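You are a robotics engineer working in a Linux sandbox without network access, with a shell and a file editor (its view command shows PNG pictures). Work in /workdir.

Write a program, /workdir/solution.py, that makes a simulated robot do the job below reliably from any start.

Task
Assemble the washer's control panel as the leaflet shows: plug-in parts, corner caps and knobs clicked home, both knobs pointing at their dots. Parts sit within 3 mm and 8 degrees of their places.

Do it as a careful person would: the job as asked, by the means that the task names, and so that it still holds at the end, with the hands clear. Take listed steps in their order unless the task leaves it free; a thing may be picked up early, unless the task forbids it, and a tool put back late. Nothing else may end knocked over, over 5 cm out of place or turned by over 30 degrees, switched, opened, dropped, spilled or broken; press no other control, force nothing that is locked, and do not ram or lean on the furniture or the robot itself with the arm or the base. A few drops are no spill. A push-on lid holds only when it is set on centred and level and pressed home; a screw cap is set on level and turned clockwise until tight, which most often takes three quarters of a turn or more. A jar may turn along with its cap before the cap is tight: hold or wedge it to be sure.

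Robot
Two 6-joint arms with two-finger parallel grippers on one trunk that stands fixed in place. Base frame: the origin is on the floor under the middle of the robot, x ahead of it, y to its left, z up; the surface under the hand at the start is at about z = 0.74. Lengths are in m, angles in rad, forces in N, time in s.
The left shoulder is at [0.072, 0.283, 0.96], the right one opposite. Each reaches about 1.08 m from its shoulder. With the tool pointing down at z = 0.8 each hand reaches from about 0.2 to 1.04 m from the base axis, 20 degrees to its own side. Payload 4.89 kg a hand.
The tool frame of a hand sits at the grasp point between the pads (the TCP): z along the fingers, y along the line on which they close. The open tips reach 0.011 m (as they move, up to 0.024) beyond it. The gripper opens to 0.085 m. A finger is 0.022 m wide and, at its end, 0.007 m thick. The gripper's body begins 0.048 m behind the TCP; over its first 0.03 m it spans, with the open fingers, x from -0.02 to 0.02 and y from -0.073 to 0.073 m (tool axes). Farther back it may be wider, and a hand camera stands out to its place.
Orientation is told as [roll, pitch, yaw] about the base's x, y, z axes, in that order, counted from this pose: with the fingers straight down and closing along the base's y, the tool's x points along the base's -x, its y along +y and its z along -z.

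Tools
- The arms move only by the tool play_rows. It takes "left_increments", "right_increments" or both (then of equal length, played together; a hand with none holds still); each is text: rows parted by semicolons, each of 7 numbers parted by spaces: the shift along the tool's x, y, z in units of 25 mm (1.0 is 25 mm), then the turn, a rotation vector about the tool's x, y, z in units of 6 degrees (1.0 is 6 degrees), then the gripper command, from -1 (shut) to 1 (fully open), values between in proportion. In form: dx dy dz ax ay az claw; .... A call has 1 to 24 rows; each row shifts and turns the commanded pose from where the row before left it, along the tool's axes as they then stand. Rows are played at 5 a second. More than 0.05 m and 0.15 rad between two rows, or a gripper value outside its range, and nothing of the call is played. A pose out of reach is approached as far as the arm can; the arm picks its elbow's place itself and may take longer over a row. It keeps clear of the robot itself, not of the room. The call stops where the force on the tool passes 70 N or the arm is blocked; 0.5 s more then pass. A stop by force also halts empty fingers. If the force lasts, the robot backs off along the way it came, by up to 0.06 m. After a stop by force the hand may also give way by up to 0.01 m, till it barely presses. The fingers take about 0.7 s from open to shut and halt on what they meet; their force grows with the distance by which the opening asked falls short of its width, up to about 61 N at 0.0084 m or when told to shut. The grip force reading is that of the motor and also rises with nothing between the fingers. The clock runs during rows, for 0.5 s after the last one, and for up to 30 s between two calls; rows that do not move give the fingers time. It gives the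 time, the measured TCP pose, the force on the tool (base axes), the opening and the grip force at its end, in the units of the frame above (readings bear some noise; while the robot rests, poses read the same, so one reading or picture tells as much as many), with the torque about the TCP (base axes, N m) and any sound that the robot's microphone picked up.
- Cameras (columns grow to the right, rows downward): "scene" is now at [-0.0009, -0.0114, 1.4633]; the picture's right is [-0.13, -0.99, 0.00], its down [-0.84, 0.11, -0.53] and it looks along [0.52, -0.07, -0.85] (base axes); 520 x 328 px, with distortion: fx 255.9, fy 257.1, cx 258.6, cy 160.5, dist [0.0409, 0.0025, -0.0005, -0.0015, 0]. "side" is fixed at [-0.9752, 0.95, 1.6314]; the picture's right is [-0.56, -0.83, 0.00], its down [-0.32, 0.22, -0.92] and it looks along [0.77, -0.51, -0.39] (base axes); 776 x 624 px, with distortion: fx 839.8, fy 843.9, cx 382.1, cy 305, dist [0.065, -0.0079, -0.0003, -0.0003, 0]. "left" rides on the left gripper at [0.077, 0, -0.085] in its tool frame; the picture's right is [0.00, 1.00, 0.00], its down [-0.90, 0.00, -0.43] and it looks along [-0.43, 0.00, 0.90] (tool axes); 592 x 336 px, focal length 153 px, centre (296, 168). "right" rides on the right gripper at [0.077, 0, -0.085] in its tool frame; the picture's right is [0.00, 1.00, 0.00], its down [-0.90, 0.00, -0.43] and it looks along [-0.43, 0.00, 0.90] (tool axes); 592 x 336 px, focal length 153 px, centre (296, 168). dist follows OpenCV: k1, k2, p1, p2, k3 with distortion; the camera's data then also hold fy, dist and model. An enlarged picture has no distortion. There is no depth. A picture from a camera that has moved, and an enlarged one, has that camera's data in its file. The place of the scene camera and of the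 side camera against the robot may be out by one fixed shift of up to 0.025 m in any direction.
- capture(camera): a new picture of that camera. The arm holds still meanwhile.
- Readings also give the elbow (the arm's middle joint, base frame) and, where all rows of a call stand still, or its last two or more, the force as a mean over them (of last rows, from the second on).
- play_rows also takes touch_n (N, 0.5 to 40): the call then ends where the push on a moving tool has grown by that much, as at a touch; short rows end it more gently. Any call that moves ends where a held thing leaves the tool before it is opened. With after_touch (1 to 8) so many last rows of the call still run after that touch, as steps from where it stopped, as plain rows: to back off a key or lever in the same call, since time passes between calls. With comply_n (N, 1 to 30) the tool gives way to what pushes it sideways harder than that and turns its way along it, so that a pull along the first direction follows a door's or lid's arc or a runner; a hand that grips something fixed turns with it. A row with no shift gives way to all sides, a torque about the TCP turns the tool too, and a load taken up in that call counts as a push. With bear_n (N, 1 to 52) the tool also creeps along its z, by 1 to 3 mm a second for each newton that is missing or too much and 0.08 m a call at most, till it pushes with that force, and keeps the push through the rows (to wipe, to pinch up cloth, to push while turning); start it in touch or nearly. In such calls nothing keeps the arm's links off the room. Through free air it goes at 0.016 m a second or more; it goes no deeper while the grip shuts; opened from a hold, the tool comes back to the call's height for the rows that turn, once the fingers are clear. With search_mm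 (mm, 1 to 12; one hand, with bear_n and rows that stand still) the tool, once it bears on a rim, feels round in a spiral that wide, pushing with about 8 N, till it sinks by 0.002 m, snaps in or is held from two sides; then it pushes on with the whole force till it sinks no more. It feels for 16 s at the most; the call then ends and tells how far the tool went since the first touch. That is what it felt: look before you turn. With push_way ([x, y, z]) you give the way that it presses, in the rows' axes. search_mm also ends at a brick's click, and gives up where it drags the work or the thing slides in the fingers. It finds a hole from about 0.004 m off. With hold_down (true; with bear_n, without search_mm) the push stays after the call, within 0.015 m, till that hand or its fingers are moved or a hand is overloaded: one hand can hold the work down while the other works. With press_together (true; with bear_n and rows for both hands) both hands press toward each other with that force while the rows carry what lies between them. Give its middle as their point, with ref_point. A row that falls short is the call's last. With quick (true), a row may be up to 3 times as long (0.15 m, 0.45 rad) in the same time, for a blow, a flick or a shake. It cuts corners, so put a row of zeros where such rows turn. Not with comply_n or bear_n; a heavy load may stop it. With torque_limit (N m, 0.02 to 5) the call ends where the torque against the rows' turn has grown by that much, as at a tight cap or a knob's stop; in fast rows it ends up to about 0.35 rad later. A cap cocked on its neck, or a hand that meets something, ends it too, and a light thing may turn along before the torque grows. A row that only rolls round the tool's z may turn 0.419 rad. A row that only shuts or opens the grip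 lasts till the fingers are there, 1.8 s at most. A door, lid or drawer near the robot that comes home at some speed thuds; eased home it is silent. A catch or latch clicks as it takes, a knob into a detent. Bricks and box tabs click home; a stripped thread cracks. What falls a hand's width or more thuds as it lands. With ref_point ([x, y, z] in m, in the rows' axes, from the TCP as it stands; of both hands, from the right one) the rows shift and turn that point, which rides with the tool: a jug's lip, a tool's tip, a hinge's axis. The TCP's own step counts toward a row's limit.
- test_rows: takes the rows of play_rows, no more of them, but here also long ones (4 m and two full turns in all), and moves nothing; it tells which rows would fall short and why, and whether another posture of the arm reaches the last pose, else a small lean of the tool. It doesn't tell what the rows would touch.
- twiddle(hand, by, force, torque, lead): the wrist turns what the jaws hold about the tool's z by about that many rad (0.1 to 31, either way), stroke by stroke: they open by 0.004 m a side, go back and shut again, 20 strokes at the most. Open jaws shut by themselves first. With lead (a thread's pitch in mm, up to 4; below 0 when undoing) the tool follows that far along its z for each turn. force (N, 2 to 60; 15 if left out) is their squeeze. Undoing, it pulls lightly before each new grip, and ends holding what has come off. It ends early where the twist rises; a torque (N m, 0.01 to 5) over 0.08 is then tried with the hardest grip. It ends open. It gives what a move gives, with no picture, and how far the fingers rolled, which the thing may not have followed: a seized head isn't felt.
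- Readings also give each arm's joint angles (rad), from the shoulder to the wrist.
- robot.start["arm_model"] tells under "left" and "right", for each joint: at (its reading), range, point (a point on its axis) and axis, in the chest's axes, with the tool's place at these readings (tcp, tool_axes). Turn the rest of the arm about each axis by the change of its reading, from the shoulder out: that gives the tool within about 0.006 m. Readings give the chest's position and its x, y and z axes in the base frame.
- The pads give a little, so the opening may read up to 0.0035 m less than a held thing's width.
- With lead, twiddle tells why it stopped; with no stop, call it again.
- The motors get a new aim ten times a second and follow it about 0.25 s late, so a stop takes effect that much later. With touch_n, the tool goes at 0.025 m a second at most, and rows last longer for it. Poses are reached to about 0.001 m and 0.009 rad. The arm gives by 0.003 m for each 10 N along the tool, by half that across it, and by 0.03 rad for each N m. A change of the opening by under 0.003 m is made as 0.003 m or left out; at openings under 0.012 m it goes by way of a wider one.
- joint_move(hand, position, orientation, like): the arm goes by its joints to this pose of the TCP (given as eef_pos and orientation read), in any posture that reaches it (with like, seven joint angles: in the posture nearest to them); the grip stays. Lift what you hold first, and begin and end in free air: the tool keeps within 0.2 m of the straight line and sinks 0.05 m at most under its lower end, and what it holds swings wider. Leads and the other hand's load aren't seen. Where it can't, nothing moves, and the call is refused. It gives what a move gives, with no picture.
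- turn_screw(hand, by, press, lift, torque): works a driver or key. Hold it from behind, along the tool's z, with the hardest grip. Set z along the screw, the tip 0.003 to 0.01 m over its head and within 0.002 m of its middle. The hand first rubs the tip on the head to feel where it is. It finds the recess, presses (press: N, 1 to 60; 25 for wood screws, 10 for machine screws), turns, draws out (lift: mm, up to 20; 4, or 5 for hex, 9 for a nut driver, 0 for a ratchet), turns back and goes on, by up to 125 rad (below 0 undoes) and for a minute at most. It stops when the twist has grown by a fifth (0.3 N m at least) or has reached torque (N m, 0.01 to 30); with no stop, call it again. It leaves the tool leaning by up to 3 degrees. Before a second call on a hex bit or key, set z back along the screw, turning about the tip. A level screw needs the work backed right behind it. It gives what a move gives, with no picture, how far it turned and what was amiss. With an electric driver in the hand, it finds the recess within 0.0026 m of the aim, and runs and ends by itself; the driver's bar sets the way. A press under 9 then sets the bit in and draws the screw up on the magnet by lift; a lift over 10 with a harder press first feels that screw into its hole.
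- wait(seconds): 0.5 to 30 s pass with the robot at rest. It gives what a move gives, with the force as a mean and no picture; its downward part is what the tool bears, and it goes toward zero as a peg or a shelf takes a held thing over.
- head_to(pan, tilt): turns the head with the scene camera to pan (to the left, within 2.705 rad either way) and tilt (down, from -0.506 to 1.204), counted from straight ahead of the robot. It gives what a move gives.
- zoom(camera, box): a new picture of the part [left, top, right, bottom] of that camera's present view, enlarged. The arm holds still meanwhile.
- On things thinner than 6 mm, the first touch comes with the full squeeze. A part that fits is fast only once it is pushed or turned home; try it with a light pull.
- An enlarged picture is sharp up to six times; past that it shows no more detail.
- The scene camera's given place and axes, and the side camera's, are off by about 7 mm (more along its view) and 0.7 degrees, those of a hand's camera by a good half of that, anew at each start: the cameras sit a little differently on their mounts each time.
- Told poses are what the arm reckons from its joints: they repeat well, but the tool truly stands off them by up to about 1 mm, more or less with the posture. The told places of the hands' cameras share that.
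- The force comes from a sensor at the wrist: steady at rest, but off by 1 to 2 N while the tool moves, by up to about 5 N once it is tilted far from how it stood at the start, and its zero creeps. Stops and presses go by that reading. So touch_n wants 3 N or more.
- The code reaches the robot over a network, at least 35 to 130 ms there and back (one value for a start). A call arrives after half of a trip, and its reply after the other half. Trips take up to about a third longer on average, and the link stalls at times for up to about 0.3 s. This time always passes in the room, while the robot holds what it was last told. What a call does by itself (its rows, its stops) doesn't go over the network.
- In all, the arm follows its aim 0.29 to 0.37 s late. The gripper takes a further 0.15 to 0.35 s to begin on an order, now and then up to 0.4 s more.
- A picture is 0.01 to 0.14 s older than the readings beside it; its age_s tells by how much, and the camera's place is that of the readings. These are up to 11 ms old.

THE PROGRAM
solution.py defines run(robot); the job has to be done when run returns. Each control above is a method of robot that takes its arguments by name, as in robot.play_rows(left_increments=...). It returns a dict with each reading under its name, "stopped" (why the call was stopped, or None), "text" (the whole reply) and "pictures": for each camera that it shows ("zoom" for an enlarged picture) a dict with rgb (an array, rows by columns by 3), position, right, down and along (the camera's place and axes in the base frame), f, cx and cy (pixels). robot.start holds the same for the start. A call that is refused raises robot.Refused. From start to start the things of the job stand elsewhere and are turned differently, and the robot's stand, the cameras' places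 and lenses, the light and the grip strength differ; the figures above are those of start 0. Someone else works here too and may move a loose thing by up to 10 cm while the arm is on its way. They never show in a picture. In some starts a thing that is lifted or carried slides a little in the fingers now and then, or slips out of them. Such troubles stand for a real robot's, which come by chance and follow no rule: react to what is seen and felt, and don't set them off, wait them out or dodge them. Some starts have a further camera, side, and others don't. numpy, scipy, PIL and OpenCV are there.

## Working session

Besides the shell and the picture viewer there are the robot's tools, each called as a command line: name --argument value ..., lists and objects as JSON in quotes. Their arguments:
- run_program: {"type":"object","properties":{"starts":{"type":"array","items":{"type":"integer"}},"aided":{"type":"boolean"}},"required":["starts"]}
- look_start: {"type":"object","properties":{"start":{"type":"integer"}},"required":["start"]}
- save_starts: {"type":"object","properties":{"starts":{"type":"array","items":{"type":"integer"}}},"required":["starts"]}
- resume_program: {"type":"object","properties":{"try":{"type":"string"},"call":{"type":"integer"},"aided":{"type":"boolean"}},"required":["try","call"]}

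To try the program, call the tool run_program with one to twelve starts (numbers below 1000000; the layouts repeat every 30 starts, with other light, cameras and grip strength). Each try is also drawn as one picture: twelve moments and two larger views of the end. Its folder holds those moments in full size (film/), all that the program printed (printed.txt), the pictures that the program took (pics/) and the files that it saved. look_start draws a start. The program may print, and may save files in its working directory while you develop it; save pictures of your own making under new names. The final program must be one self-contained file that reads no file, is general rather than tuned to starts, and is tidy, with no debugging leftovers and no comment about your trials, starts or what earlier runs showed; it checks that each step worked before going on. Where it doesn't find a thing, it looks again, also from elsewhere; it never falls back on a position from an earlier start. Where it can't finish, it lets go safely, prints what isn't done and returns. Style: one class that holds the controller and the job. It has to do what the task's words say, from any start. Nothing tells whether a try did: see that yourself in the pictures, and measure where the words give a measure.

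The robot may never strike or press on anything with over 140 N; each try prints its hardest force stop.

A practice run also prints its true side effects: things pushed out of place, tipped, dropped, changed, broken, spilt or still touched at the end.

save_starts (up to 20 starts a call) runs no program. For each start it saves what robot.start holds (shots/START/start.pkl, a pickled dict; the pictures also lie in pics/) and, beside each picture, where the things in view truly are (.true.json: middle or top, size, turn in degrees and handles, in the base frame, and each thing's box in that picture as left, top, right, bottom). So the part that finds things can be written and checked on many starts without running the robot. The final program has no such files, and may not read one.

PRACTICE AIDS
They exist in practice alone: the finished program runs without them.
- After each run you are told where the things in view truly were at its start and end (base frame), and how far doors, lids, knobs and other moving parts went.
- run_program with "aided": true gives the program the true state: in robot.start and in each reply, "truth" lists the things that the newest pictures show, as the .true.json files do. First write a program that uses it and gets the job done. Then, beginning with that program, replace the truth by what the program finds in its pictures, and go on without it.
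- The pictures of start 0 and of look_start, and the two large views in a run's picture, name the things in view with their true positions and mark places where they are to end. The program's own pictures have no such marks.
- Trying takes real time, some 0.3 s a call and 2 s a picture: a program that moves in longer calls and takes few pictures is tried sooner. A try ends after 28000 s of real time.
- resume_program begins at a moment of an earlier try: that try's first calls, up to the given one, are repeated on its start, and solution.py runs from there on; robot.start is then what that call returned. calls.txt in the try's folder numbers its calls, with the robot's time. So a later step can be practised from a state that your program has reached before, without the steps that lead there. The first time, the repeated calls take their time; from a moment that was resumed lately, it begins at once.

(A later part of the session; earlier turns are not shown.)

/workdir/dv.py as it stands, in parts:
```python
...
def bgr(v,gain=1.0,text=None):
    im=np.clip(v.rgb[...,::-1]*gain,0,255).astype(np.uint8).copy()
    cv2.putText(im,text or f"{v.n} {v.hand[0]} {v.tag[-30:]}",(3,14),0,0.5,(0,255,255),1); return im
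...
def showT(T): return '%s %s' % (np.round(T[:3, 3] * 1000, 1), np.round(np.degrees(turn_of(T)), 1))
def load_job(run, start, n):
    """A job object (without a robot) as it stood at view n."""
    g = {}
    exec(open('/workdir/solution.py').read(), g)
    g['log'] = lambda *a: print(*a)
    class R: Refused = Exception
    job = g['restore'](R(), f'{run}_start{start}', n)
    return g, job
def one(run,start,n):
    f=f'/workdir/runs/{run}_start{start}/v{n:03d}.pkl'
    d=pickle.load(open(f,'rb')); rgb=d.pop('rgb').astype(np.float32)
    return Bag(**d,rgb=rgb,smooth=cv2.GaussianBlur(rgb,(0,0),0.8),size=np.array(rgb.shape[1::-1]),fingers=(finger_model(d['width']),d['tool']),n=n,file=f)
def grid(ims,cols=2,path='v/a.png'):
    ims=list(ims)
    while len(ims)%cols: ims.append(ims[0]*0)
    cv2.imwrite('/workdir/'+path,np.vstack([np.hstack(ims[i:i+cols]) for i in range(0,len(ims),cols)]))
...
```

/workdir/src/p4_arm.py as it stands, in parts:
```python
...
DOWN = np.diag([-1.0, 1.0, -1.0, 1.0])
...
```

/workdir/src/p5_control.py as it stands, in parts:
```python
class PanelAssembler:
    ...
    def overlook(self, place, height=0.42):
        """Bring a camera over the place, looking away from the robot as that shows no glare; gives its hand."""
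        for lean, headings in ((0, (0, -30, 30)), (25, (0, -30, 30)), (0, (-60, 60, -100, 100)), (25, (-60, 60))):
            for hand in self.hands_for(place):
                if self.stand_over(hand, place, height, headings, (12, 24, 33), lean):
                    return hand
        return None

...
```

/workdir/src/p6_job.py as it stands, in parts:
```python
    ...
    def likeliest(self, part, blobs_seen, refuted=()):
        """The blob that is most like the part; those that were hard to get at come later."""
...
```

```bash
cd /workdir && cat lg.sh; cat dv.py; cat dev/hooks.py; cat dev/drops.py; ls runs | tail -30
```

```text
#!/bin/bash
# lg.sh run start [from-pattern]: compact log
f=runs/$1_start$2/log.txt
sed -n "/${3:-.}/,\$p" $f | grep -v -e 'None.*TOUCH' -e ' put ' -e gripped | sed -e 's/  */ /g' -e 's/\[ /[/g' -e 's/ \]/]/g' -e 's/stopped in row [0-9]* ([a-z]* hand)://' | cut -c1-${W:-170}
# offline helpers
import sys, pickle, glob
exec(open('/workdir/src/p1_shapes.py').read())
import os
if os.path.exists('/workdir/src/p2_models.py'): exec(open('/workdir/src/p2_models.py').read())
exec(open('/workdir/src/p3_vision.py').read())
exec(open('/workdir/src/p4_arm.py').read())
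from pk import load, show
from mont import mont
def mkview(p, mount=np.zeros(6), gain=1.0):
    C=np.eye(4); C[:3,:3]=Rotation.from_matrix(np.array([p['right'],p['down'],p['along']]).T).as_matrix(); C[:3,3]=p['position']
    rgb=p['rgb'].astype(np.float32)*np.float32(gain)
    return Bag(fingers=([],np.eye(4)),tool=C@inverse(LENS),told=C,camera=C@pose(mount[:3],mount[3:6]),f=p['f'],centre=np.array([p['cx'],p['cy']])-0.5,rgb=rgb,smooth=cv2.GaussianBlur(rgb,(0,0),0.8),size=np.array(rgb.shape[1::-1]))
def draw(view, items, k=2, gain=1.3):
    im=cv2.resize(np.clip(view.rgb[...,::-1]*gain,0,255).astype(np.uint8),None,fx=k,fy=k,interpolation=cv2.INTER_CUBIC)
    for model,T,others in items:
        e=outline(view,model,T,others,4.0)
        if not len(e.points): continue
        match(e,T,3); ok=(np.abs(misses(e,T))<1.3)&(e.weight>0.5)
        for p,o in zip(project(view,apply(T,e.points)),ok):
            cv2.circle(im,tuple(np.int32(((p+0.5)*k-0.5)*16)),14,(0,255,0) if o else (255,0,255),-1,cv2.LINE_AA,4)
    return im
def views(run, start=None):
    out=[]
    for f in sorted(glob.glob(f'/workdir/runs/{run}_start{start if start is not None else "*"}/v[0-9]*.pkl')):
        d=pickle.load(open(f,'rb')); rgb=d.pop('rgb').astype(np.float32)
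        out.append(Bag(**d,rgb=rgb,smooth=cv2.GaussianBlur(rgb,(0,0),0.8),size=np.array(rgb.shape[1::-1]),fingers=(finger_model(d['width']),d['tool']),n=int(f[-7:-4]),file=f))
    return out
def bgr(v,gain=1.0,text=None):
    im=np.clip(v.rgb[...,::-1]*gain,0,255).astype(np.uint8).copy()
    cv2.putText(im,text or f"{v.n} {v.hand[0]} {v.tag[-30:]}",(3,14),0,0.5,(0,255,255),1); return im
KIND={k.name:k for k in KINDS}
def showT(T): return '%s %s' % (np.round(T[:3, 3] * 1000, 1), np.round(np.degrees(turn_of(T)), 1))
def load_job(run, start, n):
    """A job object (without a robot) as it stood at view n."""
    g = {}
    exec(open('/workdir/solution.py').read(), g)
    g['log'] = lambda *a: print(*a)
    class R: Refused = Exception
    job = g['restore'](R(), f'{run}_start{start}', n)
    return g, job
def one(run,start,n):
    f=f'/workdir/runs/{run}_start{start}/v{n:03d}.pkl'
    d=pickle.load(open(f,'rb')); rgb=d.pop('rgb').astype(np.float32)
    return Bag(**d,rgb=rgb,smooth=cv2.GaussianBlur(rgb,(0,0),0.8),size=np.array(rgb.shape[1::-1]),fingers=(finger_model(d['width']),d['tool']),n=n,file=f)
def grid(ims,cols=2,path='v/a.png'):
    ims=list(ims)
    while len(ims)%cols: ims.append(ims[0]*0)
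    cv2.imwrite('/workdir/'+path,np.vstack([np.hstack(ims[i:i+cols]) for i in range(0,len(ims),cols)]))
log=lambda *a: None


# ---- development hooks (never part of the final program)
import pickle, sys, time, traceback
_look = PanelAssembler.look
_count = [0]
_calls = [0]
_job = [None]
class _Counting:
    def __init__(self, robot): self._r = robot
    def __getattr__(self, name):
        f = getattr(self._r, name)
        if name in ('start', 'Refused'): return f
        def call(*a, **k):
            _calls[0] += 1
            r = f(*a, **k)
            j = _job[0]
            if name == 'play_rows' and j is not None:
                hand = 'left' if 'left_increments' in k else 'right'
                with open('motion.txt', 'a') as o:
                    A = j.aim[hand] @ DOWN  # (aim before the call)
                    print(_calls[0], r['clock'], hand, *np.round(A[:3, 3], 5), *np.round(Rotation.from_matrix(A[:3, :3]).as_euler('xyz'), 4), *r[hand + '_eef_pos'], *r[hand + '_orientation'],
                          *r[hand + '_contact_force'], r[hand + '_grip_width'], int(bool(r['stopped'])), file=o)
            return r
        return call
def _named(x):
    if isinstance(x, Bag) and 'kind' in vars(x): return Bag(**{**vars(x), 'kind': x.kind.name})
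    if isinstance(x, list): return [_named(y) for y in x]
    return x
def _unnamed(x):
    if isinstance(x, Bag) and 'kind' in vars(x): return Bag(**{**vars(x), 'kind': next(k for k in KINDS if k.name == x.kind)})
    if isinstance(x, list): return [_unnamed(y) for y in x]
    return x
def restore(robot, folder, n):
    """The job as it stood at view n of an earlier try."""
    job = PanelAssembler.__new__(PanelAssembler)
    d = pickle.load(open('/workdir/runs/%s/v%03d.pkl' % (folder, n), 'rb'))
    vars(job).update({k: _unnamed(v) for k, v in d['state'].items()})
    def old(n, plate, stand):
        d = pickle.load(open('/workdir/runs/%s/v%03d.pkl' % (folder, n), 'rb')); rgb = d['rgb'].astype(np.float32)
        return Bag(n=n, plate=plate, stand=stand, hand=d['hand'], camera=d['camera'], tool=d['tool'], f=d['f'], centre=d['centre'], rgb=rgb,
                   smooth=cv2.GaussianBlur(rgb, (0, 0), 0.8), size=np.array(rgb.shape[1::-1]), fingers=(finger_model(d['width']), d['tool']))
    job.portraits = {k: [old(*v) for v in vs] for k, vs in job.portraits.items()}
    if job.load: job.latest = job.load
    job.robot = _Counting(robot); _job[0] = job; _calls[0] = d['call']; _count[0] = n + 1
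    return job
def _saving_look(self, hand, *a, **k):
    view = _look(self, hand, *a, **k)
    view.n = _count[0]
    caller = '/'.join(f.name for f in traceback.extract_stack()[-4:-1])
    state = {k: _named(v) for k, v in vars(self).items() if k not in ('robot', 'portraits')}
    state['portraits'] = {k: [(v.n, v.plate, v.stand) for v in vs] for k, vs in self.portraits.items()}
    state['now'] = {k: v for k, v in self.now.items() if k != 'pictures'}
    pickle.dump(dict(rgb=view.rgb.astype(np.uint8), camera=view.camera, tool=view.tool, f=view.f, centre=view.centre, hand=hand,
                     width=self.now[hand + '_grip_width'], tag=caller, board=self.board, leaflet=self.leaflet, clock=self.now['clock'],
                     load=self.load and (self.load.kind.name, self.load.held), seated=[(p.kind.name, p.seat) for p in self.seated],
                     state=state, call=_calls[0]),
                open('v%03d.pkl' % _count[0], 'wb'))
    _count[0] += 1
    return view
PanelAssembler.look = _saving_look
def show(T):
    return '%s %s' % (np.round(T[:3, 3] * 1000, 1), np.round(np.degrees(turn_of(T)), 1))
_init = PanelAssembler.__init__
def _init2(self, robot):
    _job[0] = self; _init(self, _Counting(robot))
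PanelAssembler.__init__ = _init2
def log(*a):
    with open('log.txt', 'a') as f: print('%6.1f c%d' % (_job[0].now['clock'], _calls[0]), *a, file=f)

# ---- deliberate drops, to practise the recoveries
_play, _pick, _point = PanelAssembler.play, PanelAssembler.pick, PanelAssembler.point
_dice = np.random.default_rng(int(time.time() * 1e6) % 2 ** 31)
_fuse = [None]
_dropped = {}
CHANCE = {'fascia': 0.9, 'knob': 0.4, 'corner cap': 0.25, 'white button': 0.2, 'display': 0.3, 'buzzer': 0.4}
def _pick2(self, move):
    _fuse[0] = None
    _pick(self, move)
    name = move.kind.name
    if move.seat is not None and _dice.random() < CHANCE.get(name, 0.15) * (name not in _dropped or name in ('corner cap', 'white button')):
        _fuse[0] = int(_dice.integers(2, 26))
def _play2(self, hand, poses, **options):
    if self.load and self.load.hand == hand and _fuse[0] is not None and not options:
        if _fuse[0] < len(poses):
            k, _fuse[0] = _fuse[0], None
            move = self.load
            if k: _play(self, hand, poses[:k])
            self.load = None; _dropped[move.kind.name] = 1
            log('DROP', move.kind.name, show(self.tool(hand) @ move.held), 'on board', show(inverse(self.board) @ self.tool(hand) @ move.held))
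            self.opening[hand] = move.width + 0.01
            _play(self, hand, (poses[k:k + 2] + poses[-1:])[:2])
            self.opening[hand] = 0.0
            raise RuntimeError("it slipped out of the fingers")
        _fuse[0] -= len(poses) if len(poses) > 3 else 3
        _fuse[0] = max(_fuse[0], 0)
    return _play(self, hand, poses, **options)
def _point2(self):
    _fuse[0] = None
    if _dice.random() < 0.5:
        a = _dice.choice([-1, 1]) * _dice.uniform(4, 25); log('TWIST', a)
        self.move(self.load.hand, self.over_seat() @ spin('z', a) @ inverse(self.over_seat()) @ self.aim[self.load.hand])
    _point(self)
PanelAssembler.play, PanelAssembler.pick, PanelAssembler.point = _play2, _pick2, _point2
019_start35
019_start36
019_start37
020_start38
020_start39
020_start40
020_start41
020_start42
020_start43
020_start44
020_start45
020_start46
020_start47
020_start48
020_start49
021_start49
022_start49
023_start49
024_start50
024_start51
024_start52
024_start53
024_start54
024_start55
024_start56
024_start57
024_start58
024_start59
024_start60
024_start61
```

```bash
cd /workdir && W=200 ./lg.sh 024 53 | head -150
```

```text
 32.5 c19 right board [819.7 -58.8 740.] [0. 0. -88.9] mount [-1.9 -2.5 0.2] [-0.3 0.4 -0.1]
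 71.9 c35 left board [820. -58.4 740.] [0. 0. -89.] mount [-2.8 1.7 -4.3] [-0. -0.2 0.1]
 99.7 c49 fascia [667.5 -73.6 740.] [0. 0. -89.3] leaflet False
 148.5 c79 examine yellow relay 33 [(0.96, [0.5, -0.9, 0.0]), (0.58, [-0.5, 0.9, 0.0]), (0.53, [0.5, -0.9, 0.0]), (0.43, [0.8, 0.6, 0.0])]
 148.5 c79 PLAN yellow relay leaning right [939.8 22.5 748.5] [88. 22.3 22.3] -> [799.8 302.5 748.5] [88. 22.3 22.3] score 16.4 w 22.0 +9.0
 154.3 c81 pick 34 0.98 142 [0.1 0. 0.6] [0. 0.1 0.] 0.0307
 159.2 c84 down [0.6 1. -0.2] [-0.1 -0.1 -0.1]
 239.5 c134 TROUBLE yellow relay it was not found
 263.4 c146 newcomer -0.09
 270.6 c152 newcomer -0.08
 340.3 c195 TROUBLE yellow relay it was not found
 362.6 c206 newcomer -0.09
 369.9 c212 newcomer -0.08
 379.8 c216 examine orange relay 88 [(0.91, [-0.2, -1.0, 0.0]), (0.86, [0.2, 1.0, 0.0]), (0.59, [1.0, -0.2, 0.0]), (0.59, [-0.2, -1.0, 0.0])]
 384.7 c218 mark 89 0.97 0.502
 384.7 c218 PLAN orange relay tipping left [895.1 395.5 748.5] [89.5 -10.8 -10.8] -> [672.5 124.8 740.] [0. 0. -163.7] score 16.3 w 20.0 +9.0
 387.2 c220 pick 90 0.93 263 [0.4 0. 0.6] [0. -0.1 -0.] 0.0291
 390.9 c222 down [-0.2 -0.1 -0.4] [-0.1 -0.1 -0.]
 407.9 c231 examine orange relay 92 [(1.0, [0.0, 0.0, 1.0]), (0.73, [0.0, -0.0, -1.0]), (0.73, [1.0, 0.3, 0.0]), (0.66, [-0.3, 1.0, 0.0])]
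 407.9 c231 mark 92 1.0 0.4
 407.9 c231 PLAN orange relay plumb right [671.8 125.7 740.] [0. 0. 16.2] -> [845.3 -119.9 752.3] [0. 0. 91.] score 6.6 w 17.0 +9.0
 421.6 c235 pick 93 1.0 245 [-0.2 0.1 0.] [0. 0. 0.] 0.0262
 425.3 c237 down [0.2 -0.5 0.1] [0. -0.1 0.]
 427.0 c239 load 94 [0.72, 0.72, 0.72] 253 [0.2 0. 0.] [-0.1 0.4 -0.2]
 430.6 c241 load 95 [0.7, 0.7, 0.7] 254 [-0. 0. 0.1] [0. 0.3 0.1]
 430.6 c242 board 96 0.78 1085 [0.7 -1. 0.] [0. 0. 0.1]
 432.3 c244 load 97 [0.77, 0.79, 0.31] 219 [-0. -0.5 -0.2] [1.3 -0.2 0.5]
 432.3 c244 board 97 0.76 819 [-0.1 0.5 0.] [0. 0. -0.]
 432.3 c244 off [0.4 0.1 10.9] [-1.1 -0.6 -0.1]
 433.6 c246 load 98 [0.8, 0.79, 0.23] 215 [0. 0.3 0.] [-0.9 -0.1 -0.1]
 433.6 c246 board 98 0.81 827 [0.1 0. 0.] [0. 0. 0.]
 433.6 c246 off [0.2 1.1 10.] [1. -0.1 0.]
 435.0 c248 load 99 [0.76, 0.77, 0.23] 198 [-0. 0.3 -0.2] [-0.7 -0.6 -0.7]
 435.0 c248 board 99 0.79 801 [0. -0.1 0.] [0. 0. -0.]
 435.0 c248 off [0.2 -0.1 10.5] [0.6 -0.7 0.7]
 436.3 c250 load 100 [0.83, 0.83, 0.22] 209 [0. -0.1 0.2] [0.2 0.7 0.1]
 436.3 c250 board 100 0.78 804 [0. 0. 0.] [0. 0. 0.]
 436.3 c250 off [-0.4 -0.8 10.3] [-0.2 0.7 -0.1]
 439.2 c252 push 4 [-0.3 -0.4 6.4] [-0.3 0.3 -0.1] [0.3, 0.3, 0.9] 0.0166
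 441.0 c253 push 12 [-0.3 -0.4 5.8] [-0.3 0.3 -0.1] [0.7, 0.1, 0.7] 0.0166
 443.1 c254 push 20 [-0.4 -0.6 5.] [-0.3 0.3 -0.1] [-0.3, 0.3, 2.1] 0.0166
 445.8 c255 push 30 [-0.5 -0.6 3.6] [-0.1 0.3 -0.1] [0.8, 0.1, 0.8] 0.0166
 447.9 c256 push 40 [-0.3 -0.9 2.1] [-0.3 0.4 -0.1] [0.8, -0.1, 0.4] 0.0166
 457.9 c262 ~ snap  TOUCH
 457.9 c262 tamp True -0.000716780755299351 [-0.3, -0.6, 3.8]
 469.3 c270 seen 101 3 [-0.4 0.8 0.] [0. 0. 0.1] 0.96 [-0.1 -1.1 -0.2] [0. 0. -0.2]
 481.1 c276 examine blue relay 105 [(0.81, [-1.0, -0.1, 0.0]), (0.63, [1.0, 0.1, 0.0]), (0.53, [-1.0, -0.1, 0.0]), (0.44, [1.0, 0.0, 0.0])]
 484.1 c278 mark 106 1.0 0.402
 484.1 c278 PLAN blue relay tipping left [665.6 347.2 748.5] [70.8 -66.9 -66.9] -> [654.6 346.6 740.] [0. 0. -86.7] score 16.8 w 20.0 +9.0
 486.5 c280 pick 107 1.0 262 [0.3 0. 0.2] [-0. -0. -0.] 0.0294
 491.3 c283 down [0.2 0.1 0.4] [-0.2 -0. 0.1]
 505.3 c291 examine blue relay 109 [(1.0, [0.0, 0.0, 1.0]), (0.7, [0.0, 0.0, -1.0]), (0.66, [0.1, -1.0, 0.0]), (0.63, [-0.1, 1.0, 0.0])]
 505.3 c291 mark 109 1.0 0.437
 505.3 c291 PLAN blue relay plumb left [653.3 347.5 740.] [0. 0. 93.1] -> [843.1 3.8 752.3] [0. 0. -88.8] score 7.8 w 17.0 +9.0
 510.5 c293 pick 110 0.89 236 [0.3 -0.3 0.] [0. 0. -0.] 0.0262
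 515.3 c296 down [-0.4 0.1 -0.3] [-0. 0.1 0.1]
 516.9 c298 load 111 [0.66, 0.62, 0.66] 258 [0.6 -0.2 0.] [-0.1 0.4 -0.1]
 524.1 c301 load 112 [0.82, 0.82, 0.25] 258 [0. 0. -0.3] [-0.1 -0.4 -0.1]
 524.1 c302 board 113 0.72 951 [0.4 0.1 0.] [0. 0. -0.]
 525.8 c304 load 114 [0.84, 0.37, 0.35] 227 [-0. -0.2 -0.1] [0.5 -0.2 0.5]
 525.8 c304 board 114 0.5 475 [-0.2 -0.1 0.] [0. 0. 0.]
 525.8 c304 off [-0.2 0.2 10.6] [-0.7 0.2 -0.2]
 527.4 c306 load 115 [0.78, 0.36, 0.37] 227 [0. 0.2 0.2] [-0.4 0.3 -0.4]
 527.4 c306 board 115 0.55 488 [-0.1 -0.1 0.] [0. 0. -0.1]
 527.4 c306 off [0. 0.6 10.4] [0.3 0.4 0.3]
 528.7 c308 load 116 [0.84, 0.36, 0.36] 222 [-0. 0. -0.1] [-0.1 -0.1 -0.2]
 528.7 c308 board 116 0.56 487 [0. 0. 0.] [0. 0. 0.]
 528.7 c308 off [-0. 0.6 10.4] [0.3 0.4 0.4]
 530.0 c310 load 117 [0.81, 0.37, 0.3] 222 [0. -0. -0.1] [0. -0. -0.1]
 530.0 c310 board 117 0.57 481 [0.1 0.1 0.] [0. 0. -0.]
 530.0 c310 off [-0.1 -0.7 10.4] [0.3 0.3 0.]
 532.8 c312 push 4 [-0.5 0.2 6.4] [0.4 0.3 -0.1] [0.8, -0.1, 0.2] 0.0166
 534.6 c313 push 12 [-0.4 0.4 5.5] [0.4 0.3 -0.1] [1.0, -0.2, 0.8] 0.0166
 536.9 c314 push 20 [-0.5 0.3 4.3] [0.4 0.3 -0.1] [0.9, 0.2, 2.2] 0.0166
 540.0 c315 ~ snap  TOUCH
 540.0 c315 push 30 [-0.7 0.3 0.2] [0.3 0.3 -0.1] [0.0, 0.2, 3.4] 0.0166
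 551.2 c323 seen 118 3 [-0.3 -0. 0.] [0. 0. -0.1] 0.96 [0.2 -0.2 0.1] [0. 0. -0.5]
 617.7 c364 TROUBLE yellow relay it was not found
 642.3 c377 newcomer -0.05
 659.2 c386 newcomer -0.08
 670.9 c391 examine yellow relay 148 [(0.97, [0.5, -0.9, 0.0]), (0.51, [-0.5, 0.9, 0.0]), (0.51, [0.9, 0.5, 0.0]), (0.5, [0.0, 0.0, -1.0])]
 670.9 c391 PLAN yellow relay leaning left [940. 23.1 748.5] [88. 22.3 22.3] -> [865.5 284.4 748.5] [90. -1.2 -1.2] score 16.5 w 22.0 +9.0
 676.3 c393 pick 149 0.97 143 [-0.4 0. -0.] [0. -0.1 -0.] 0.0314
 681.1 c396 down [0. -0.7 0.5] [-0. 0.2 -0.2]
 692.8 c404 examine yellow relay 151 [(0.98, [-0.0, -1.0, 0.0]), (0.9, [0.0, 1.0, 0.0]), (0.6, [-0.0, -1.0, 0.0]), (0.52, [0.0, 1.0, 0.0])]
 698.0 c406 mark 152 0.91 0.385
 698.0 c406 PLAN yellow relay tipping left [866.7 284.6 748.5] [90. -1. -1.] -> [866.4 273.6 740.] [-0. 0. 88.7] score 16.4 w 20.0 +9.0
 705.1 c409 pick 153 0.72 160 [-0.2 0. 0.6] [0. -0.1 -0.] 0.0288
 710.1 c412 down [-0.7 -0.5 0.1] [-0.2 0.1 -0.1]
 724.4 c420 examine yellow relay 155 [(1.0, [0.0, 0.0, 1.0]), (0.7, [0.0, -0.0, -1.0]), (0.68, [-0.0, -1.0, 0.0]), (0.61, [0.0, 1.0, 0.0])]
 724.4 c420 mark 155 1.0 0.336
 724.4 c420 PLAN yellow relay plumb left [867.7 272.6 740.] [0. 0. 88.5] -> [811.2 63.2 752.3] [0. 0. 1.2] score 9.8 w 17.0 +9.0
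 729.6 c422 pick 156 0.81 236 [0.4 -0.2 0.] [0. 0. 0.] 0.0269
 734.5 c425 down [0.1 -0.7 -0.7] [-0.1 0. -0.1]
 736.1 c427 load 157 [0.67, 0.67, 0.67] 258 [0.4 -0.3 0.] [-0. 0.1 0.1]
 740.0 c429 load 158 [0.63, 0.35, 0.28] 257 [-0. 0.1 0.2] [-0.3 0.6 -0.2]
 740.0 c430 board 159 0.76 1250 [0.5 1. 0.] [0. 0. -0.1]
 741.7 c432 load 160 [0.71, 0.4, 0.3] 226 [0. 0.1 -0.3] [-0.2 -0.7 -0.2]
 741.7 c432 board 160 0.65 564 [-0.4 -0. 0.] [0. 0. 0.1]
 741.7 c432 off [0.1 -0.3 11.4] [0.2 -0.6 -0.]
 743.0 c434 load 161 [0.78, 0.38, 0.36] 224 [0. -0.2 -0.] [0.4 0.2 0.1]
 743.0 c434 board 161 0.67 569 [0.2 -0.3 0.] [0. 0. -0.]
 743.0 c434 off [0.3 -0.6 11.3] [-0.2 0.1 -0.1]
 744.3 c436 load 162 [0.7, 0.4, 0.3] 226 [0. -0.6 0.] [1.5 -0.1 0.3]
 744.3 c436 board 162 0.65 571 [0. 0.2 0.] [0. 0. 0.]
 744.3 c436 off [0.2 -0.2 11.3] [-1.7 -0. -0.4]
 745.6 c438 load 163 [0.66, 0.44, 0.32] 229 [0. 0.4 -0.] [-1. -0.1 0.2]
 745.6 c438 board 163 0.67 570 [0.1 0.1 0.] [0. 0. -0.]
 745.6 c438 off [0. 0.8 11.1] [0.8 -0.1 -0.1]
 748.6 c440 push 4 [-0. -0.3 6.6] [-0.2 -0.2 -0.1] [0.5, 0.3, -0.1] 0.0166
 750.4 c441 push 12 [-0.1 -0.4 5.1] [-0.2 -0.2 -0.1] [-0.2, 0.1, 0.7] 0.0166
 752.6 c442 push 20 [-0.1 -0.4 4.6] [-0.2 -0.2 -0.1] [0.5, 0.4, 0.2] 0.0166
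 755.3 c443 push 30 [0.5 -0.3 2.4] [-0.2 -0.2 -0.3] [1.3, 0.0, 0.7] 0.0166
 757.5 c444 ~ snap  TOUCH
 757.5 c444 push 40 [0.8 -0.2 -0.1] [-0.3 -0.2 -0.1] [1.8, 0.2, 1.3] 0.0166
 767.6 c453 seen 164 3 [-0.2 0.1 0.] [0. 0. -0.3] 0.93 [0. 0.1 -0.1] [0. 0. 0.4]
 774.3 c458 examine buzzer 169 [(0.18, [0.0, 0.0, 1.0]), (0.13, [0.0, -0.0, -1.0]), (0.12, [-0.3, -1.0, -0.0]), (0.07, [0.8, -0.6, -0.0])]
 776.5 c461 examine buzzer 171 [(0.21, [0.0, 0.0, 1.0]), (0.14, [0.0, -0.0, -1.0]), (0.13, [0.1, -1.0, -0.0]), (0.1, [-0.1, 1.0, -0.0])]
 778.8 c464 examine buzzer 173 [(0.2, [0.0, 0.0, 1.0]), (0.14, [-0.3, -0.9, -0.0]), (0.14, [0.0, -0.0, -1.0]), (0.1, [-0.4, 0.9, -0.0])]
 811.8 c482 examine buzzer 181 [(0.18, [0.0, 0.0, 1.0]), (0.16, [0.0, -0.0, -1.0]), (0.09, [-0.1, 1.0, -0.0]), (0.09, [0.4, -0.9, -0.0])]
 822.5 c487 examine buzzer 183 [(0.25, [0.0, 0.0, 1.0]), (0.19, [0.0, -0.0, -1.0]), (0.07, [-0.8, -0.6, -0.0]), (0.02, [0.2, 1.0, -0.0])]
 825.0 c490 examine buzzer 185 [(0.19, [0.0, 0.0, 1.0]), (0.13, [0.0, -0.0, -1.0]), (0.11, [-0.6, 0.8, -0.0]), (0.08, [0.8, 0.6, -0.0])]
 827.2 c493 examine buzzer 187 [(0.24, [0.0, 0.0, 1.0]), (0.15, [0.0, -0.0, -1.0]), (0.06, [0.1, -1.0, -0.0]), (0.06, [0.7, -0.7, -0.0])]
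 875.7 c526 examine buzzer 201 [(0.22, [0.0, 0.0, 1.0]), (0.18, [-0.4, 0.9, -0.0]), (0.15, [0.0, -0.0, -1.0]), (0.08, [0.9, 0.3, -0.0])]
 875.7 c526 TROUBLE buzzer it was not found
 897.1 c537 newcomer -0.03
 914.1 c546 newcomer -0.06
 923.7 c550 examine buzzer 211 [(0.19, [0.0, 0.0, 1.0]), (0.13, [0.0, -0.0, -1.0]), (0.09, [-0.4, 0.9, -0.0]), (0.08, [0.6, -0.8, -0.0])]
 926.3 c553 examine buzzer 213 [(0.17, [0.0, 0.0, 1.0]), (0.16, [0.0, -0.0, -1.0]), (0.12, [-0.0, 1.0, -0.0]), (0.12, [0.2, -1.0, -0.0])]
 928.9 c556 examine buzzer 215 [(0.18, [0.0, 0.0, 1.0]), (0.15, [0.0, -0.0, -1.0]), (0.09, [0.2, 1.0, -0.0]), (0.09, [0.2, -1.0, -0.0])]
 931.4 c559 examine buzzer 217 [(0.19, [0.0, 0.0, 1.0]), (0.14, [0.0, -0.0, -1.0]), (0.09, [0.2, 1.0, -0.0]), (0.09, [0.1, -1.0, -0.0])]
 962.3 c576 examine buzzer 225 [(0.78, [0.0, 0.0, 1.0]), (0.51, [0.0, -0.0, -1.0]), (0.5, [0.9, -0.4, -0.0]), (0.5, [1.0, -0.2, -0.0])]
 962.3 c576 mark 225 0.78 0.51
 962.3 c576 PLAN buzzer leaning left [968.5 130.8 740.] [0. 0. 0.] -> [728.5 -309.2 740.] [0. 0. -30.] score 16.8 w 18.0 +9.0
 966.1 c578 pick 226 0.73 180 [-0.3 -0.2 0.] [0. 0. 0.] 0.0272
 970.9 c581 down [0.2 0.4 -0.7] [0. 0.3 0.]
 992.8 c591 examine buzzer 228 [(0.64, [0.0, 0.0, 1.0]), (0.32, [-0.2, -1.0, -0.0]), (0.31, [0.0, -0.0, -1.0]), (0.23, [-0.2, 1.0, -0.0])]
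 992.8 c591 mark 228 0.64 0.491
 992.8 c591 PLAN buzzer plumb right [727.2 -310.3 740.] [0. 0. 0.] -> [816.9 -180.3 752.3] [0. 0. 1.1] score 9.6 w 18.0 +9.0
 996.3 c593 pick 229 0.76 214 [0.4 -0.4 0.] [0. 0. 0.] 0.0269
1002.1 c597 down [-0.6 -0.3 0.3] [0.1 0.1 0.2]
1003.8 c599 load 230 [0.58, 0.58, 0.58] 215 [0.3 -0. 0.] [0.1 0.5 -0.]
1006.3 c601 load 231 [0.59, 0.58, 0.09] 212 [0. -0.2 0.] [0.6 0. -0.]
1006.3 c602 board 232 0.78 1379 [0.8 -0.2 0.] [0. 0. -0.1]
1008.0 c604 load 233 [0.54, 0.53, 0.11] 192 [-0. -0. 0.1] [-0. 0.1 -0.]
1008.0 c604 board 233 0.79 807 [0. -0.3 0.] [0. 0. 0.]
1008.0 c604 off [-0.5 1. 11.6] [-0.2 0.1 0.1]
1009.3 c606 load 234 [0.54, 0.51, 0.1] 192 [0. 0. 0.] [-0.1 0.1 -0.]
1009.3 c606 board 234 0.79 815 [-0.1 0.3 0.] [0. 0. -0.]
1009.3 c606 off [-0.5 0.1 11.6] [-0.1 0.2 0.1]
```

```bash
cd /workdir && sed -n '1,14p' runs/024_start53/log.txt | cut -c1-220; awk '$1>=79 && $1<=96' runs/024_start53/motion.txt; cat > /tmp/a.py <<'E'
from dv import *
vs=[one('024',53,n) for n in range(33,45)]
for v in vs: print(v.n, v.tag, v.hand, showT(v.camera), v.call, [np.round(b.place[:2],3).tolist() for b in v.state['loose'] if b.place[0]>0.75 and b.place[1]>-0.05])
grid([bgr(v,1.3) for v in vs[:9]],3)
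E
python3 /tmp/a.py 2>&1 || PYTHONPATH=/workdir python3 /tmp/a.py
```

```text
  32.5 c19 right board [819.7 -58.8 740. ] [  0.    0.  -88.9] mount [-1.9 -2.5  0.2] [-0.3  0.4 -0.1]
  71.9 c35 left board [820.  -58.4 740. ] [  0.   0. -89.] mount [-2.8  1.7 -4.3] [-0.  -0.2  0.1]
  99.7 c49 fascia [667.5 -73.6 740. ] [  0.    0.  -89.3] leaflet False
 148.5 c79 examine yellow relay 33 [(0.96, [0.5, -0.9, 0.0]), (0.58, [-0.5, 0.9, 0.0]), (0.53, [0.5, -0.9, 0.0]), (0.43, [0.8, 0.6, 0.0])]
 148.5 c79 PLAN yellow relay leaning right [939.8  22.5 748.5] [88.  22.3 22.3] -> [799.8 302.5 748.5] [88.  22.3 22.3] score 16.4 w 22.0 +9.0
 154.3 c81 pick 34 0.98 142 [0.1 0.  0.6] [0.  0.1 0. ] 0.0307
 159.2 c84   down [ 0.6  1.  -0.2] [-0.1 -0.1 -0.1]
 160.6 c85 gripped 0.0221 51.8 [-1.2, -0.1, -0.1]
 166.0 c88     ~ None stopped in row 8 (right hand): TOUCH
 166.0 c88 put True [-0.2  0.1  0.2] [ 0.  -0.4  0. ] 0.0221 [-1.3, 0.4, 0.1]
 239.5 c134 TROUBLE yellow relay it was not found
 263.4 c146 newcomer -0.09
 270.6 c152 newcomer -0.08
 340.3 c195 TROUBLE yellow relay it was not found
80 154.3 right 0.86445 -0.02656 0.85151 0.0 0.0 0.0 0.9351 0.0066 0.8055 -0.002 -0.522 0.499 -1.9 1.2 -0.8 0.0307 0
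82 155.6 right 0.93429 0.00698 0.80459 0.0 -0.5236 0.497 0.9362 0.0057 0.8056 -0.002 -0.522 0.499 -1.4 0.9 -0.3 0.0307 0
83 156.7 right 0.93473 0.00647 0.80459 0.0 -0.5236 0.499 0.9353 0.0066 0.8057 -0.002 -0.522 0.499 -1.8 1.1 -0.1 0.0307 0
84 159.2 right 0.93373 0.00747 0.80459 0.0 -0.5236 0.499 0.9351 0.007 0.7706 -0.002 -0.522 0.499 -1.3 0.4 -0.7 0.0307 0
85 160.6 right 0.93373 0.00747 0.76959 0.0 -0.5236 0.499 0.9351 0.007 0.7706 -0.002 -0.522 0.499 -1.2 -0.1 -0.1 0.0221 0
86 162.7 right 0.93373 0.00747 0.76959 0.0 -0.5236 0.499 0.9365 0.0072 0.7963 -0.002 -0.522 0.499 -0.9 0.3 -1.4 0.0221 0
87 163.7 right 0.9365 0.0072 0.7963 -0.002 -0.522 0.499 0.9344 0.0072 0.7954 -0.002 -0.522 0.49 -1.3 0.8 -0.7 0.0221 0
88 166.0 right 0.93478 0.0073 0.7956 -0.002 -0.522 0.497 0.9346 0.0071 0.7707 -0.002 -0.522 0.49 -1.3 0.4 0.1 0.0221 1
89 167.5 right 0.93478 0.0073 0.7707 -0.002 -0.522 0.497 0.9346 0.0072 0.7707 -0.002 -0.522 0.49 -1.6 0.5 -0.1 0.0294 0
90 168.6 right 0.93478 0.0073 0.7707 -0.002 -0.522 0.497 0.9344 0.0073 0.8107 -0.002 -0.522 0.49 -1.0 0.7 -0.8 0.0294 0
91 172.7 right 0.93478 0.0073 0.8107 -0.002 -0.522 0.497 0.6072 -0.4272 1.0657 0.002 0.0 -0.002 -0.7 0.3 -0.4 0.0294 0
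92 173.8 right 0.6072 -0.4272 1.0657 0.002 0.0 -0.002 0.6102 -0.4281 1.0656 0.002 0.0 -0.002 -0.6 -0.1 0.0 0.0294 0
94 176.8 right 0.60965 -0.42835 1.06582 0.0 0.0 -0.0 0.89 -0.4282 1.0658 -0.002 -0.002 -0.001 0.1 0.4 -0.1 0.0294 0
96 180.3 right 0.88965 -0.42835 1.06582 0.0 0.0 0.0 0.8075 -0.0582 1.0378 -0.002 -0.002 -0.001 -0.6 0.7 -0.2 0.0294 0
33 do_step/find/examine right [786.3 -28.9 935.8] [113.  113.3  26.4] 79 [[0.781, 0.219], [0.783, 0.12], [0.862, 0.189], [0.893, 0.386], [0.967, 0.133], [0.944, 0.012]]
34 advance/_pick2/pick right [839.2 -47.7 839. ] [ 70.5 119.7  63.3] 81 [[0.781, 0.219], [0.783, 0.12], [0.862, 0.189], [0.893, 0.386], [0.967, 0.133]]
35 find/survey/scan right [ 531.  -429.9 1149.4] [113.1 113.3  26.4] 93 [[0.781, 0.219], [0.783, 0.12], [0.862, 0.189], [0.893, 0.386], [0.967, 0.133], [0.945, 0.013]]
36 find/survey/scan right [ 811.  -430.1 1149.2] [112.9 113.3  26.2] 95 [[0.781, 0.219], [0.783, 0.12], [0.862, 0.189], [0.893, 0.386], [0.967, 0.133], [0.945, 0.013]]
37 find/survey/scan right [ 728.2  -59.9 1121.8] [112.9 113.3  26.2] 97 [[0.781, 0.219], [0.783, 0.12], [0.862, 0.189], [0.893, 0.386], [0.967, 0.133], [0.945, 0.013]]
38 find/survey/scan right [ 531.   -59.9 1148.5] [112.9 113.2  26.4] 99 [[0.781, 0.117], [0.943, 0.013], [0.781, 0.219], [0.862, 0.189], [0.893, 0.386], [0.967, 0.133]]
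39 find/survey/scan left [ 532.8  309.3 1155.6] [113.5 113.3  25.3] 103 [[0.781, 0.117], [0.943, 0.013], [0.781, 0.219], [0.862, 0.189], [0.893, 0.386], [0.967, 0.133]]
40 find/survey/scan left [ 813.   309.7 1155.2] [113.5 113.4  25.3] 105 [[0.78, 0.219], [0.781, 0.117], [0.943, 0.013], [0.862, 0.189], [0.893, 0.386], [0.967, 0.133]]
41 find/survey/scan right [ 430.1 -608.4 1150.8] [113.  112.9  25.9] 108 [[0.784, 0.12], [0.781, 0.219], [0.863, 0.189], [0.893, 0.386], [0.968, 0.133], [0.943, 0.013]]
42 find/survey/scan right [ 680.3 -610.5 1149.8] [112.6 113.3  26.2] 110 [[0.784, 0.12], [0.781, 0.219], [0.863, 0.189], [0.893, 0.386], [0.968, 0.133], [0.943, 0.013]]
43 find/survey/scan right [ 789.9 -611.1 1091.7] [113.2 113.7  26.2] 113 [[0.784, 0.12], [0.781, 0.219], [0.863, 0.189], [0.893, 0.386], [0.968, 0.133], [0.943, 0.013]]
44 find/survey/scan right [ 791.2 -240.7 1092.5] [113.7 113.2  26. ] 115 [[0.784, 0.12], [0.781, 0.219], [0.863, 0.189], [0.893, 0.386], [0.968, 0.133], [0.943, 0.013]]
```

```bash
cd /workdir && cat > /tmp/a.py <<'E'
from dv import *
for n in (32,35,38,44,60,66,70,147):
    g,job=load_job('024',53,n)
    v=one('024',53,n)
    part=[k for k in g['KINDS'] if k.name=='yellow relay'][0]
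    print(n,v.tag,v.call,[(np.round(b.place,3).tolist(), round(float(g['unlikeness'](b,part)),2), round(b.area*1e6)) for b in job.loose if b.place[0]>0.93 and abs(b.place[1])<0.05], job.opening)
    job.travel=lambda hand,T: print('   travel',hand,showT(T@DOWN))
    e=job.likeliest(part,job.loose)
    print('  ', e and e.place, e and job.overlook(e.place,0.22))
print(job.base)
E
PYTHONPATH=/workdir python3 /tmp/a.py
```

```text
Traceback (most recent call last):
  File "/tmp/a.py", line 1, in <module>
    from dv import *
  File "/workdir/dv.py", line 3, in <module>
    exec(open('/workdir/src/p1_shapes.py').read())
    ~~~~^^^^^^^^^^^^^^^^^^^^^^^^^^^^^^^^^^^^^^^^^^
  File "<string>", line 4, in <module>
ModuleNotFoundError: No module named 'cv2'
```

```bash
cd /workdir && echo $PYTHONPATH; python3 /tmp/a.py
```

```text
32 do_step/find/scan 78 [([0.944, 0.012, 0.752], 1.33, 938)] {'left': 0.0852, 'right': 0.0852}
   [0.94399415 0.01211334 0.752     ] None
35 find/survey/scan 93 [([0.945, 0.013, 0.748], 0.0, 608)] {'left': 0.0852, 'right': 0.0291}
   [0.94499859 0.01278224 0.7485    ] None
38 find/survey/scan 99 [([0.943, 0.013, 0.752], 1.26, 900)] {'left': 0.0852, 'right': 0.0291}
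   [0.94265111 0.01340327 0.752     ] None
44 find/survey/scan 115 [([0.943, 0.013, 0.752], 1.26, 900)] {'left': 0.0852, 'right': 0.0291}
   [0.94265111 0.01340327 0.752     ] None
60 recover/find_fallen/portrait 152 [([0.946, 0.014, 0.752], 1.0, 857)] {'left': 0.0852, 'right': 0.0852}
   [0.94563821 0.01374573 0.752     ] None
66 find/survey/scan 167 [([0.943, 0.013, 0.752], 1.36, 945)] {'left': 0.0852, 'right': 0.0852}
   [0.94339658 0.01316301 0.752     ] None
70 find/survey/scan 178 [([0.943, 0.013, 0.752], 1.36, 945)] {'left': 0.0852, 'right': 0.0852}
   [0.94339658 0.01316301 0.752     ] None
147 do_step/find/scan 390 [([0.945, 0.013, 0.752], 0.98, 853)] {'left': 0.0852, 'right': 0.0852}
   [0.94524726 0.01338556 0.752     ] None
{'left': array([0.0598, 0.42  , 0.9599]), 'right': array([ 0.0598, -0.42  ,  0.9599])}
```

```bash
cd /workdir && for s in 50 51 52 54 55 56 57 58 59 60 61; do echo "== $s"; grep -A400 'PLAN fascia' runs/024_start$s/log.txt | grep -E 'DROP fascia|inspect fascia|newcomer|fascia [0-9N]|PLAN fascia|TROUBLE fascia|tamp|PLAN corner' | sed '/PLAN corner/q' | head -16 | sed -e 's/  */ /g' | cut -c1-190; done
```

```text
== 50
1109.5 c654 PLAN fascia plumb left [306.2 116. 740. ] [ 0. 0. 84.4] -> [480.8 93.4 780. ] [ -0. -0. -93.4] score 11.3 w 12.0 +9.0
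1125.0 c662 DROP fascia [329.8 106. 823.2] [-0.1 -0.6 7.2] on board [ -3.6 -151.5 83.2] [ 0.4 -0.6 100.6]
1126.8 c663 TROUBLE fascia it slipped out of the fingers
1149.1 c676 newcomer 0.99
1172.5 c686 inspect fascia 251 3 0.19 [483. 93.2 762.6] [-10.9 12.3 -92.8] [442. 107. 781.]
1172.5 c686 inspect fascia 251 3 0.82 [324.5 104.4 767.2] [ 0.6 -11.7 1. ] [442. 107. 781.]
1172.5 c686 PLAN fascia plumb left [324.5 104.4 767.2] [ 0.6 -11.7 1. ] -> [482. 94.3 780. ] [ -0. -0. -93.3] score 11.7 w 12.0 +9.0
1220.6 c716 PLAN corner cap plumb left [477.6 354.6 740. ] [0. 0. 0.] -> [451.2 231.7 784. ] [ 0. 0. -3.2] score 12.9 w 16.0 +9.0
== 51
 869.0 c550 PLAN fascia plumb right [342.3 -46.9 740. ] [ -0. -0. -93.1] -> [521.4 -50.1 780. ] [ 0. 0. -89.7] score 11.4 w 12.0 +9.0
 884.3 c560 DROP fascia [520.4 -49.5 820.2] [ -0. 0.3 -90.1] on board [ 0.3 0.5 80.2] [-0.2 0.2 -0.3]
 886.1 c561 TROUBLE fascia it slipped out of the fingers
 934.1 c587 newcomer 1.0
 947.8 c593 inspect fascia 220 3 0.77 [519.4 -50.8 780.6] [ 0.4 -0.2 -89.6] [ 530. -146. 779.]
 947.8 c593 PLAN fascia plumb right [519.4 -50.8 780.6] [ 0.4 -0.2 -89.6] -> [519.9 -49.2 780. ] [ 0. 0. -89.8] score 12.0 w 12.0 +9.0
 993.6 c621 PLAN corner cap plumb left [386.4 147.8 740. ] [0. 0. 0.] -> [479.8 86.2 784. ] [0. 0. 0.7] score 13.0 w 16.0 +9.0
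== 52
== 54
 987.8 c640 PLAN fascia plumb right [392.1 48. 740. ] [ 0. 0. -75.7] -> [561.7 18.2 780. ] [ 0. 0. 90.8] score 11.4 w 12.0 +9.0
1001.5 c648 DROP fascia [410.7 37.1 820.4] [ 0.4 0.1 -12.3] on board [ 20.9 150.8 80.4] [ 0.4 -0.3 -103. ]
1003.2 c649 TROUBLE fascia it slipped out of the fingers
1018.5 c661 newcomer 1.0
1030.8 c667 inspect fascia 244 3 0.85 [420.4 34.8 765.6] [ 0.1 -10. -1.4] [529. 34. 779.]
1030.8 c667 PLAN fascia plumb right [420.4 34.8 765.6] [ 0.1 -10. -1.4] -> [562.6 18.6 780. ] [ 0. 0. 90.9] score 11.9 w 12.0 +9.0
1079.1 c696 PLAN corner cap plumb left [320.6 258.6 740. ] [0. 0. 0.] -> [522.9 153.3 784. ] [ 0. 0. -29.2] score 11.8 w 16.0 +9.0
== 55
== 56
 963.9 c644 PLAN fascia odd right [372.8 -28.4 740. ] [ -0. -0. -91.9] -> [ 532.8 -328.4 740. ] [ -0. -0. -151.9] score 8.7 w 12.0 +3.0
 992.7 c656 fascia 0.92
 994.6 c658 fascia 0.96
 994.6 c658 PLAN fascia plumb right [ 532.6 -328.4 740. ] [ -0. -0. -151.7] -> [501.2 -11. 780. ] [ 0. 0. -89.9] score 10.1 w 12.0 +9.0
1009.7 c671 DROP fascia [501.8 -10.8 801.8] [ 0.3 -0. -90.5] on board [-0.3 0.1 61.8] [ 0.2 0.2 -0.4]
1011.1 c672 TROUBLE fascia it slipped out of the fingers
1054.7 c698 newcomer 1.0
1067.6 c704 inspect fascia 256 3 0.78 [501.9 -10.6 784.1] [1.271e+02 1.271e+02 1.000e-01] [ 513. -107. 779.]
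1067.6 c704 PLAN fascia odd right [501.9 -10.6 784.1] [1.271e+02 1.271e+02 1.000e-01] -> [ 541.9 -330.6 760. ] [180. 0. -0.] score 3.5 w 31.3 +3.0
1099.7 c716 fascia 0.0
1101.8 c718 fascia 0.0
1103.9 c720 fascia 0.0
1107.0 c722 fascia 0.34
1110.5 c724 fascia 0.0
1114.2 c726 fascia 0.0
1122.6 c730 fascia 0.0
== 57
 987.2 c633 PLAN fascia plumb right [299.9 -65.3 740. ] [ -0. -0. -91.9] -> [520. 16.9 780. ] [ -0. -0. -104.9] score 11.0 w 12.0 +9.0
1003.5 c645 DROP fascia [521.5 17.1 802.4] [ 1.00e-01 0.00e+00 -1.05e+02] on board [-0.8 0.5 62.4] [ 0. 0.1 -0.1]
1004.9 c646 TROUBLE fascia it slipped out of the fingers
1049.8 c672 newcomer 1.0
1062.4 c678 inspect fascia 242 3 0.81 [520.7 17.1 780.3] [ 1.000e-01 -4.000e-01 -1.047e+02] [508. -72. 778.]
1073.7 c682 tamp False -0.0007167807552994621 [-0.4, 0.3, 1.5]
1094.5 c695 PLAN corner cap plumb left [342.7 257.5 740. ] [0. 0. 0.] -> [519.2 158.7 784. ] [ 0. 0. -14.8] score 12.2 w 16.0 +9.0
== 58
1095.8 c685 PLAN fascia plumb right [345.3 -54.8 740. ] [ -0. -0. -101.1] -> [498.8 -54.3 780. ] [ 0. 0. -89.1] score 11.7 w 12.0 +9.0
1108.5 c693 DROP fascia [346. -56. 821.2] [ 0. -0. -101.1] on board [ -0.7 -152.8 81.2] [ 0. -0. -12.]
1110.2 c694 TROUBLE fascia it slipped out of the fingers
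1127.4 c706 newcomer 0.31
1139.9 c712 inspect fascia 249 3 0.96 [369.9 -55.9 738.7] [ -1. 0.9 -92.4] [422. -22. 779.]
1139.9 c712 PLAN fascia plumb right [369.9 -55.9 738.7] [ -1. 0.9 -92.4] -> [499.2 -53.4 780. ] [ 0. 0. -89.1] score 7.5 w 12.0 +9.0
1190.2 c746 PLAN corner cap plumb left [410.4 137.1 740. ] [0. 0. 0.] -> [459. 82.2 784. ] [0. 0. 0.8] score 13.4 w 16.0 +9.0
== 59
1112.8 c677 PLAN fascia plumb right [420.9 -48. 740. ] [ -0. -0. -91.3] -> [621.5 -15.7 780. ] [ 0. 0. -89.7] score 11.2 w 12.0 +9.0
1156.5 c704 PLAN corner cap plumb left [667.8 217.2 740. ] [0. 0. 0.] -> [658.8 120.7 784. ] [ 0. 0. -0.1] score 13.1 w 16.0 +9.0
== 60
 967.7 c619 PLAN fascia plumb right [340.4 -46. 740. ] [ -0. -0. -94.6] -> [504. -46.4 780. ] [ -0. -0. -91.1] score 11.6 w 12.0 +9.0
 979.6 c626 DROP fascia [362. -45.9 821.2] [ 0.2 0.2 -93.1] on board [ 2.3 -142. 81.2] [ 0.1 0.3 -2. ]
 981.2 c627 TROUBLE fascia it slipped out of the fingers
1000.5 c641 newcomer 0.56
1013.2 c647 inspect fascia 229 3 0.95 [386.6 -45.5 744.6] [128.9 125.2 0.5] [433. 28. 777.]
1013.2 c647 PLAN fascia plumb right [386.6 -45.5 744.6] [128.9 125.2 0.5] -> [ 546.7 -425.5 760. ] [180. -2.7 0. ] score 12.1 w 12.0 +9.0
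1033.0 c654 TROUBLE fascia it did not meet the table
1037.7 c656 TROUBLE fascia it did not meet the table
1042.5 c658 TROUBLE fascia it did not meet the table
1048.3 c661 TROUBLE fascia it did not meet the table
1053.1 c663 TROUBLE fascia it did not meet the table
1057.8 c665 TROUBLE fascia it did not meet the table
1063.6 c668 TROUBLE fascia it did not meet the table
1068.4 c670 TROUBLE fascia it did not meet the table
1073.1 c672 TROUBLE fascia it did not meet the table
1077.8 c674 TROUBLE fascia it did not meet the table
== 61
 759.9 c500 PLAN fascia plumb left [370.2 99.7 740. ] [ -0. -0. -90.1] -> [587.7 68.2 780. ] [ 0. 0. 71.4] score 10.9 w 12.0 +9.0
 776.7 c508 DROP fascia [467.5 67.2 821.2] [-0.2 0. 71. ] on board [-39.3 113.6 81.2] [-0.1 0.2 -0.4]
 777.8 c509 TROUBLE fascia it slipped out of the fingers
 803.7 c525 newcomer 0.87
 823.5 c533 inspect fascia 192 3 0.41 [533.2 83.4 706. ] [66. 43.4 65. ] [539. 145. 768.]
 823.5 c533 inspect fascia 192 3 0.48 [536. 74.2 706.1] [61. 39.7 66.3] [539. 145. 768.]
 823.5 c533 TROUBLE fascia no arm can take it from where it is
 858.5 c545 newcomer 0.86
 877.5 c552 inspect fascia 200 3 0.3 [511.3 90.5 693.1] [ 47.3 -54.1 -103.1] [539. 145. 768.]
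 877.5 c552 inspect fascia 200 3 0.45 [505.3 54.8 693.5] [ 51.1 -72. -89.8] [539. 145. 768.]
 902.3 c560 inspect fascia 203 3 0.95 [467. 67.2 740.2] [-0.2 -0.2 71. ] [539. 145. 768.]
 902.3 c560 PLAN fascia plumb right [467. 67.2 740.2] [-0.2 -0.2 71. ] -> [588.3 68.3 780. ] [ 0. 0. 71.4] score 12.2 w 12.0 +9.0
 947.5 c588 PLAN corner cap plumb left [555. 257.8 740. ] [0. 0. 0.] -> [594.7 208.9 784. ] [ 0. 0. 11.4] score 13.4 w 16.0 +9.0
```

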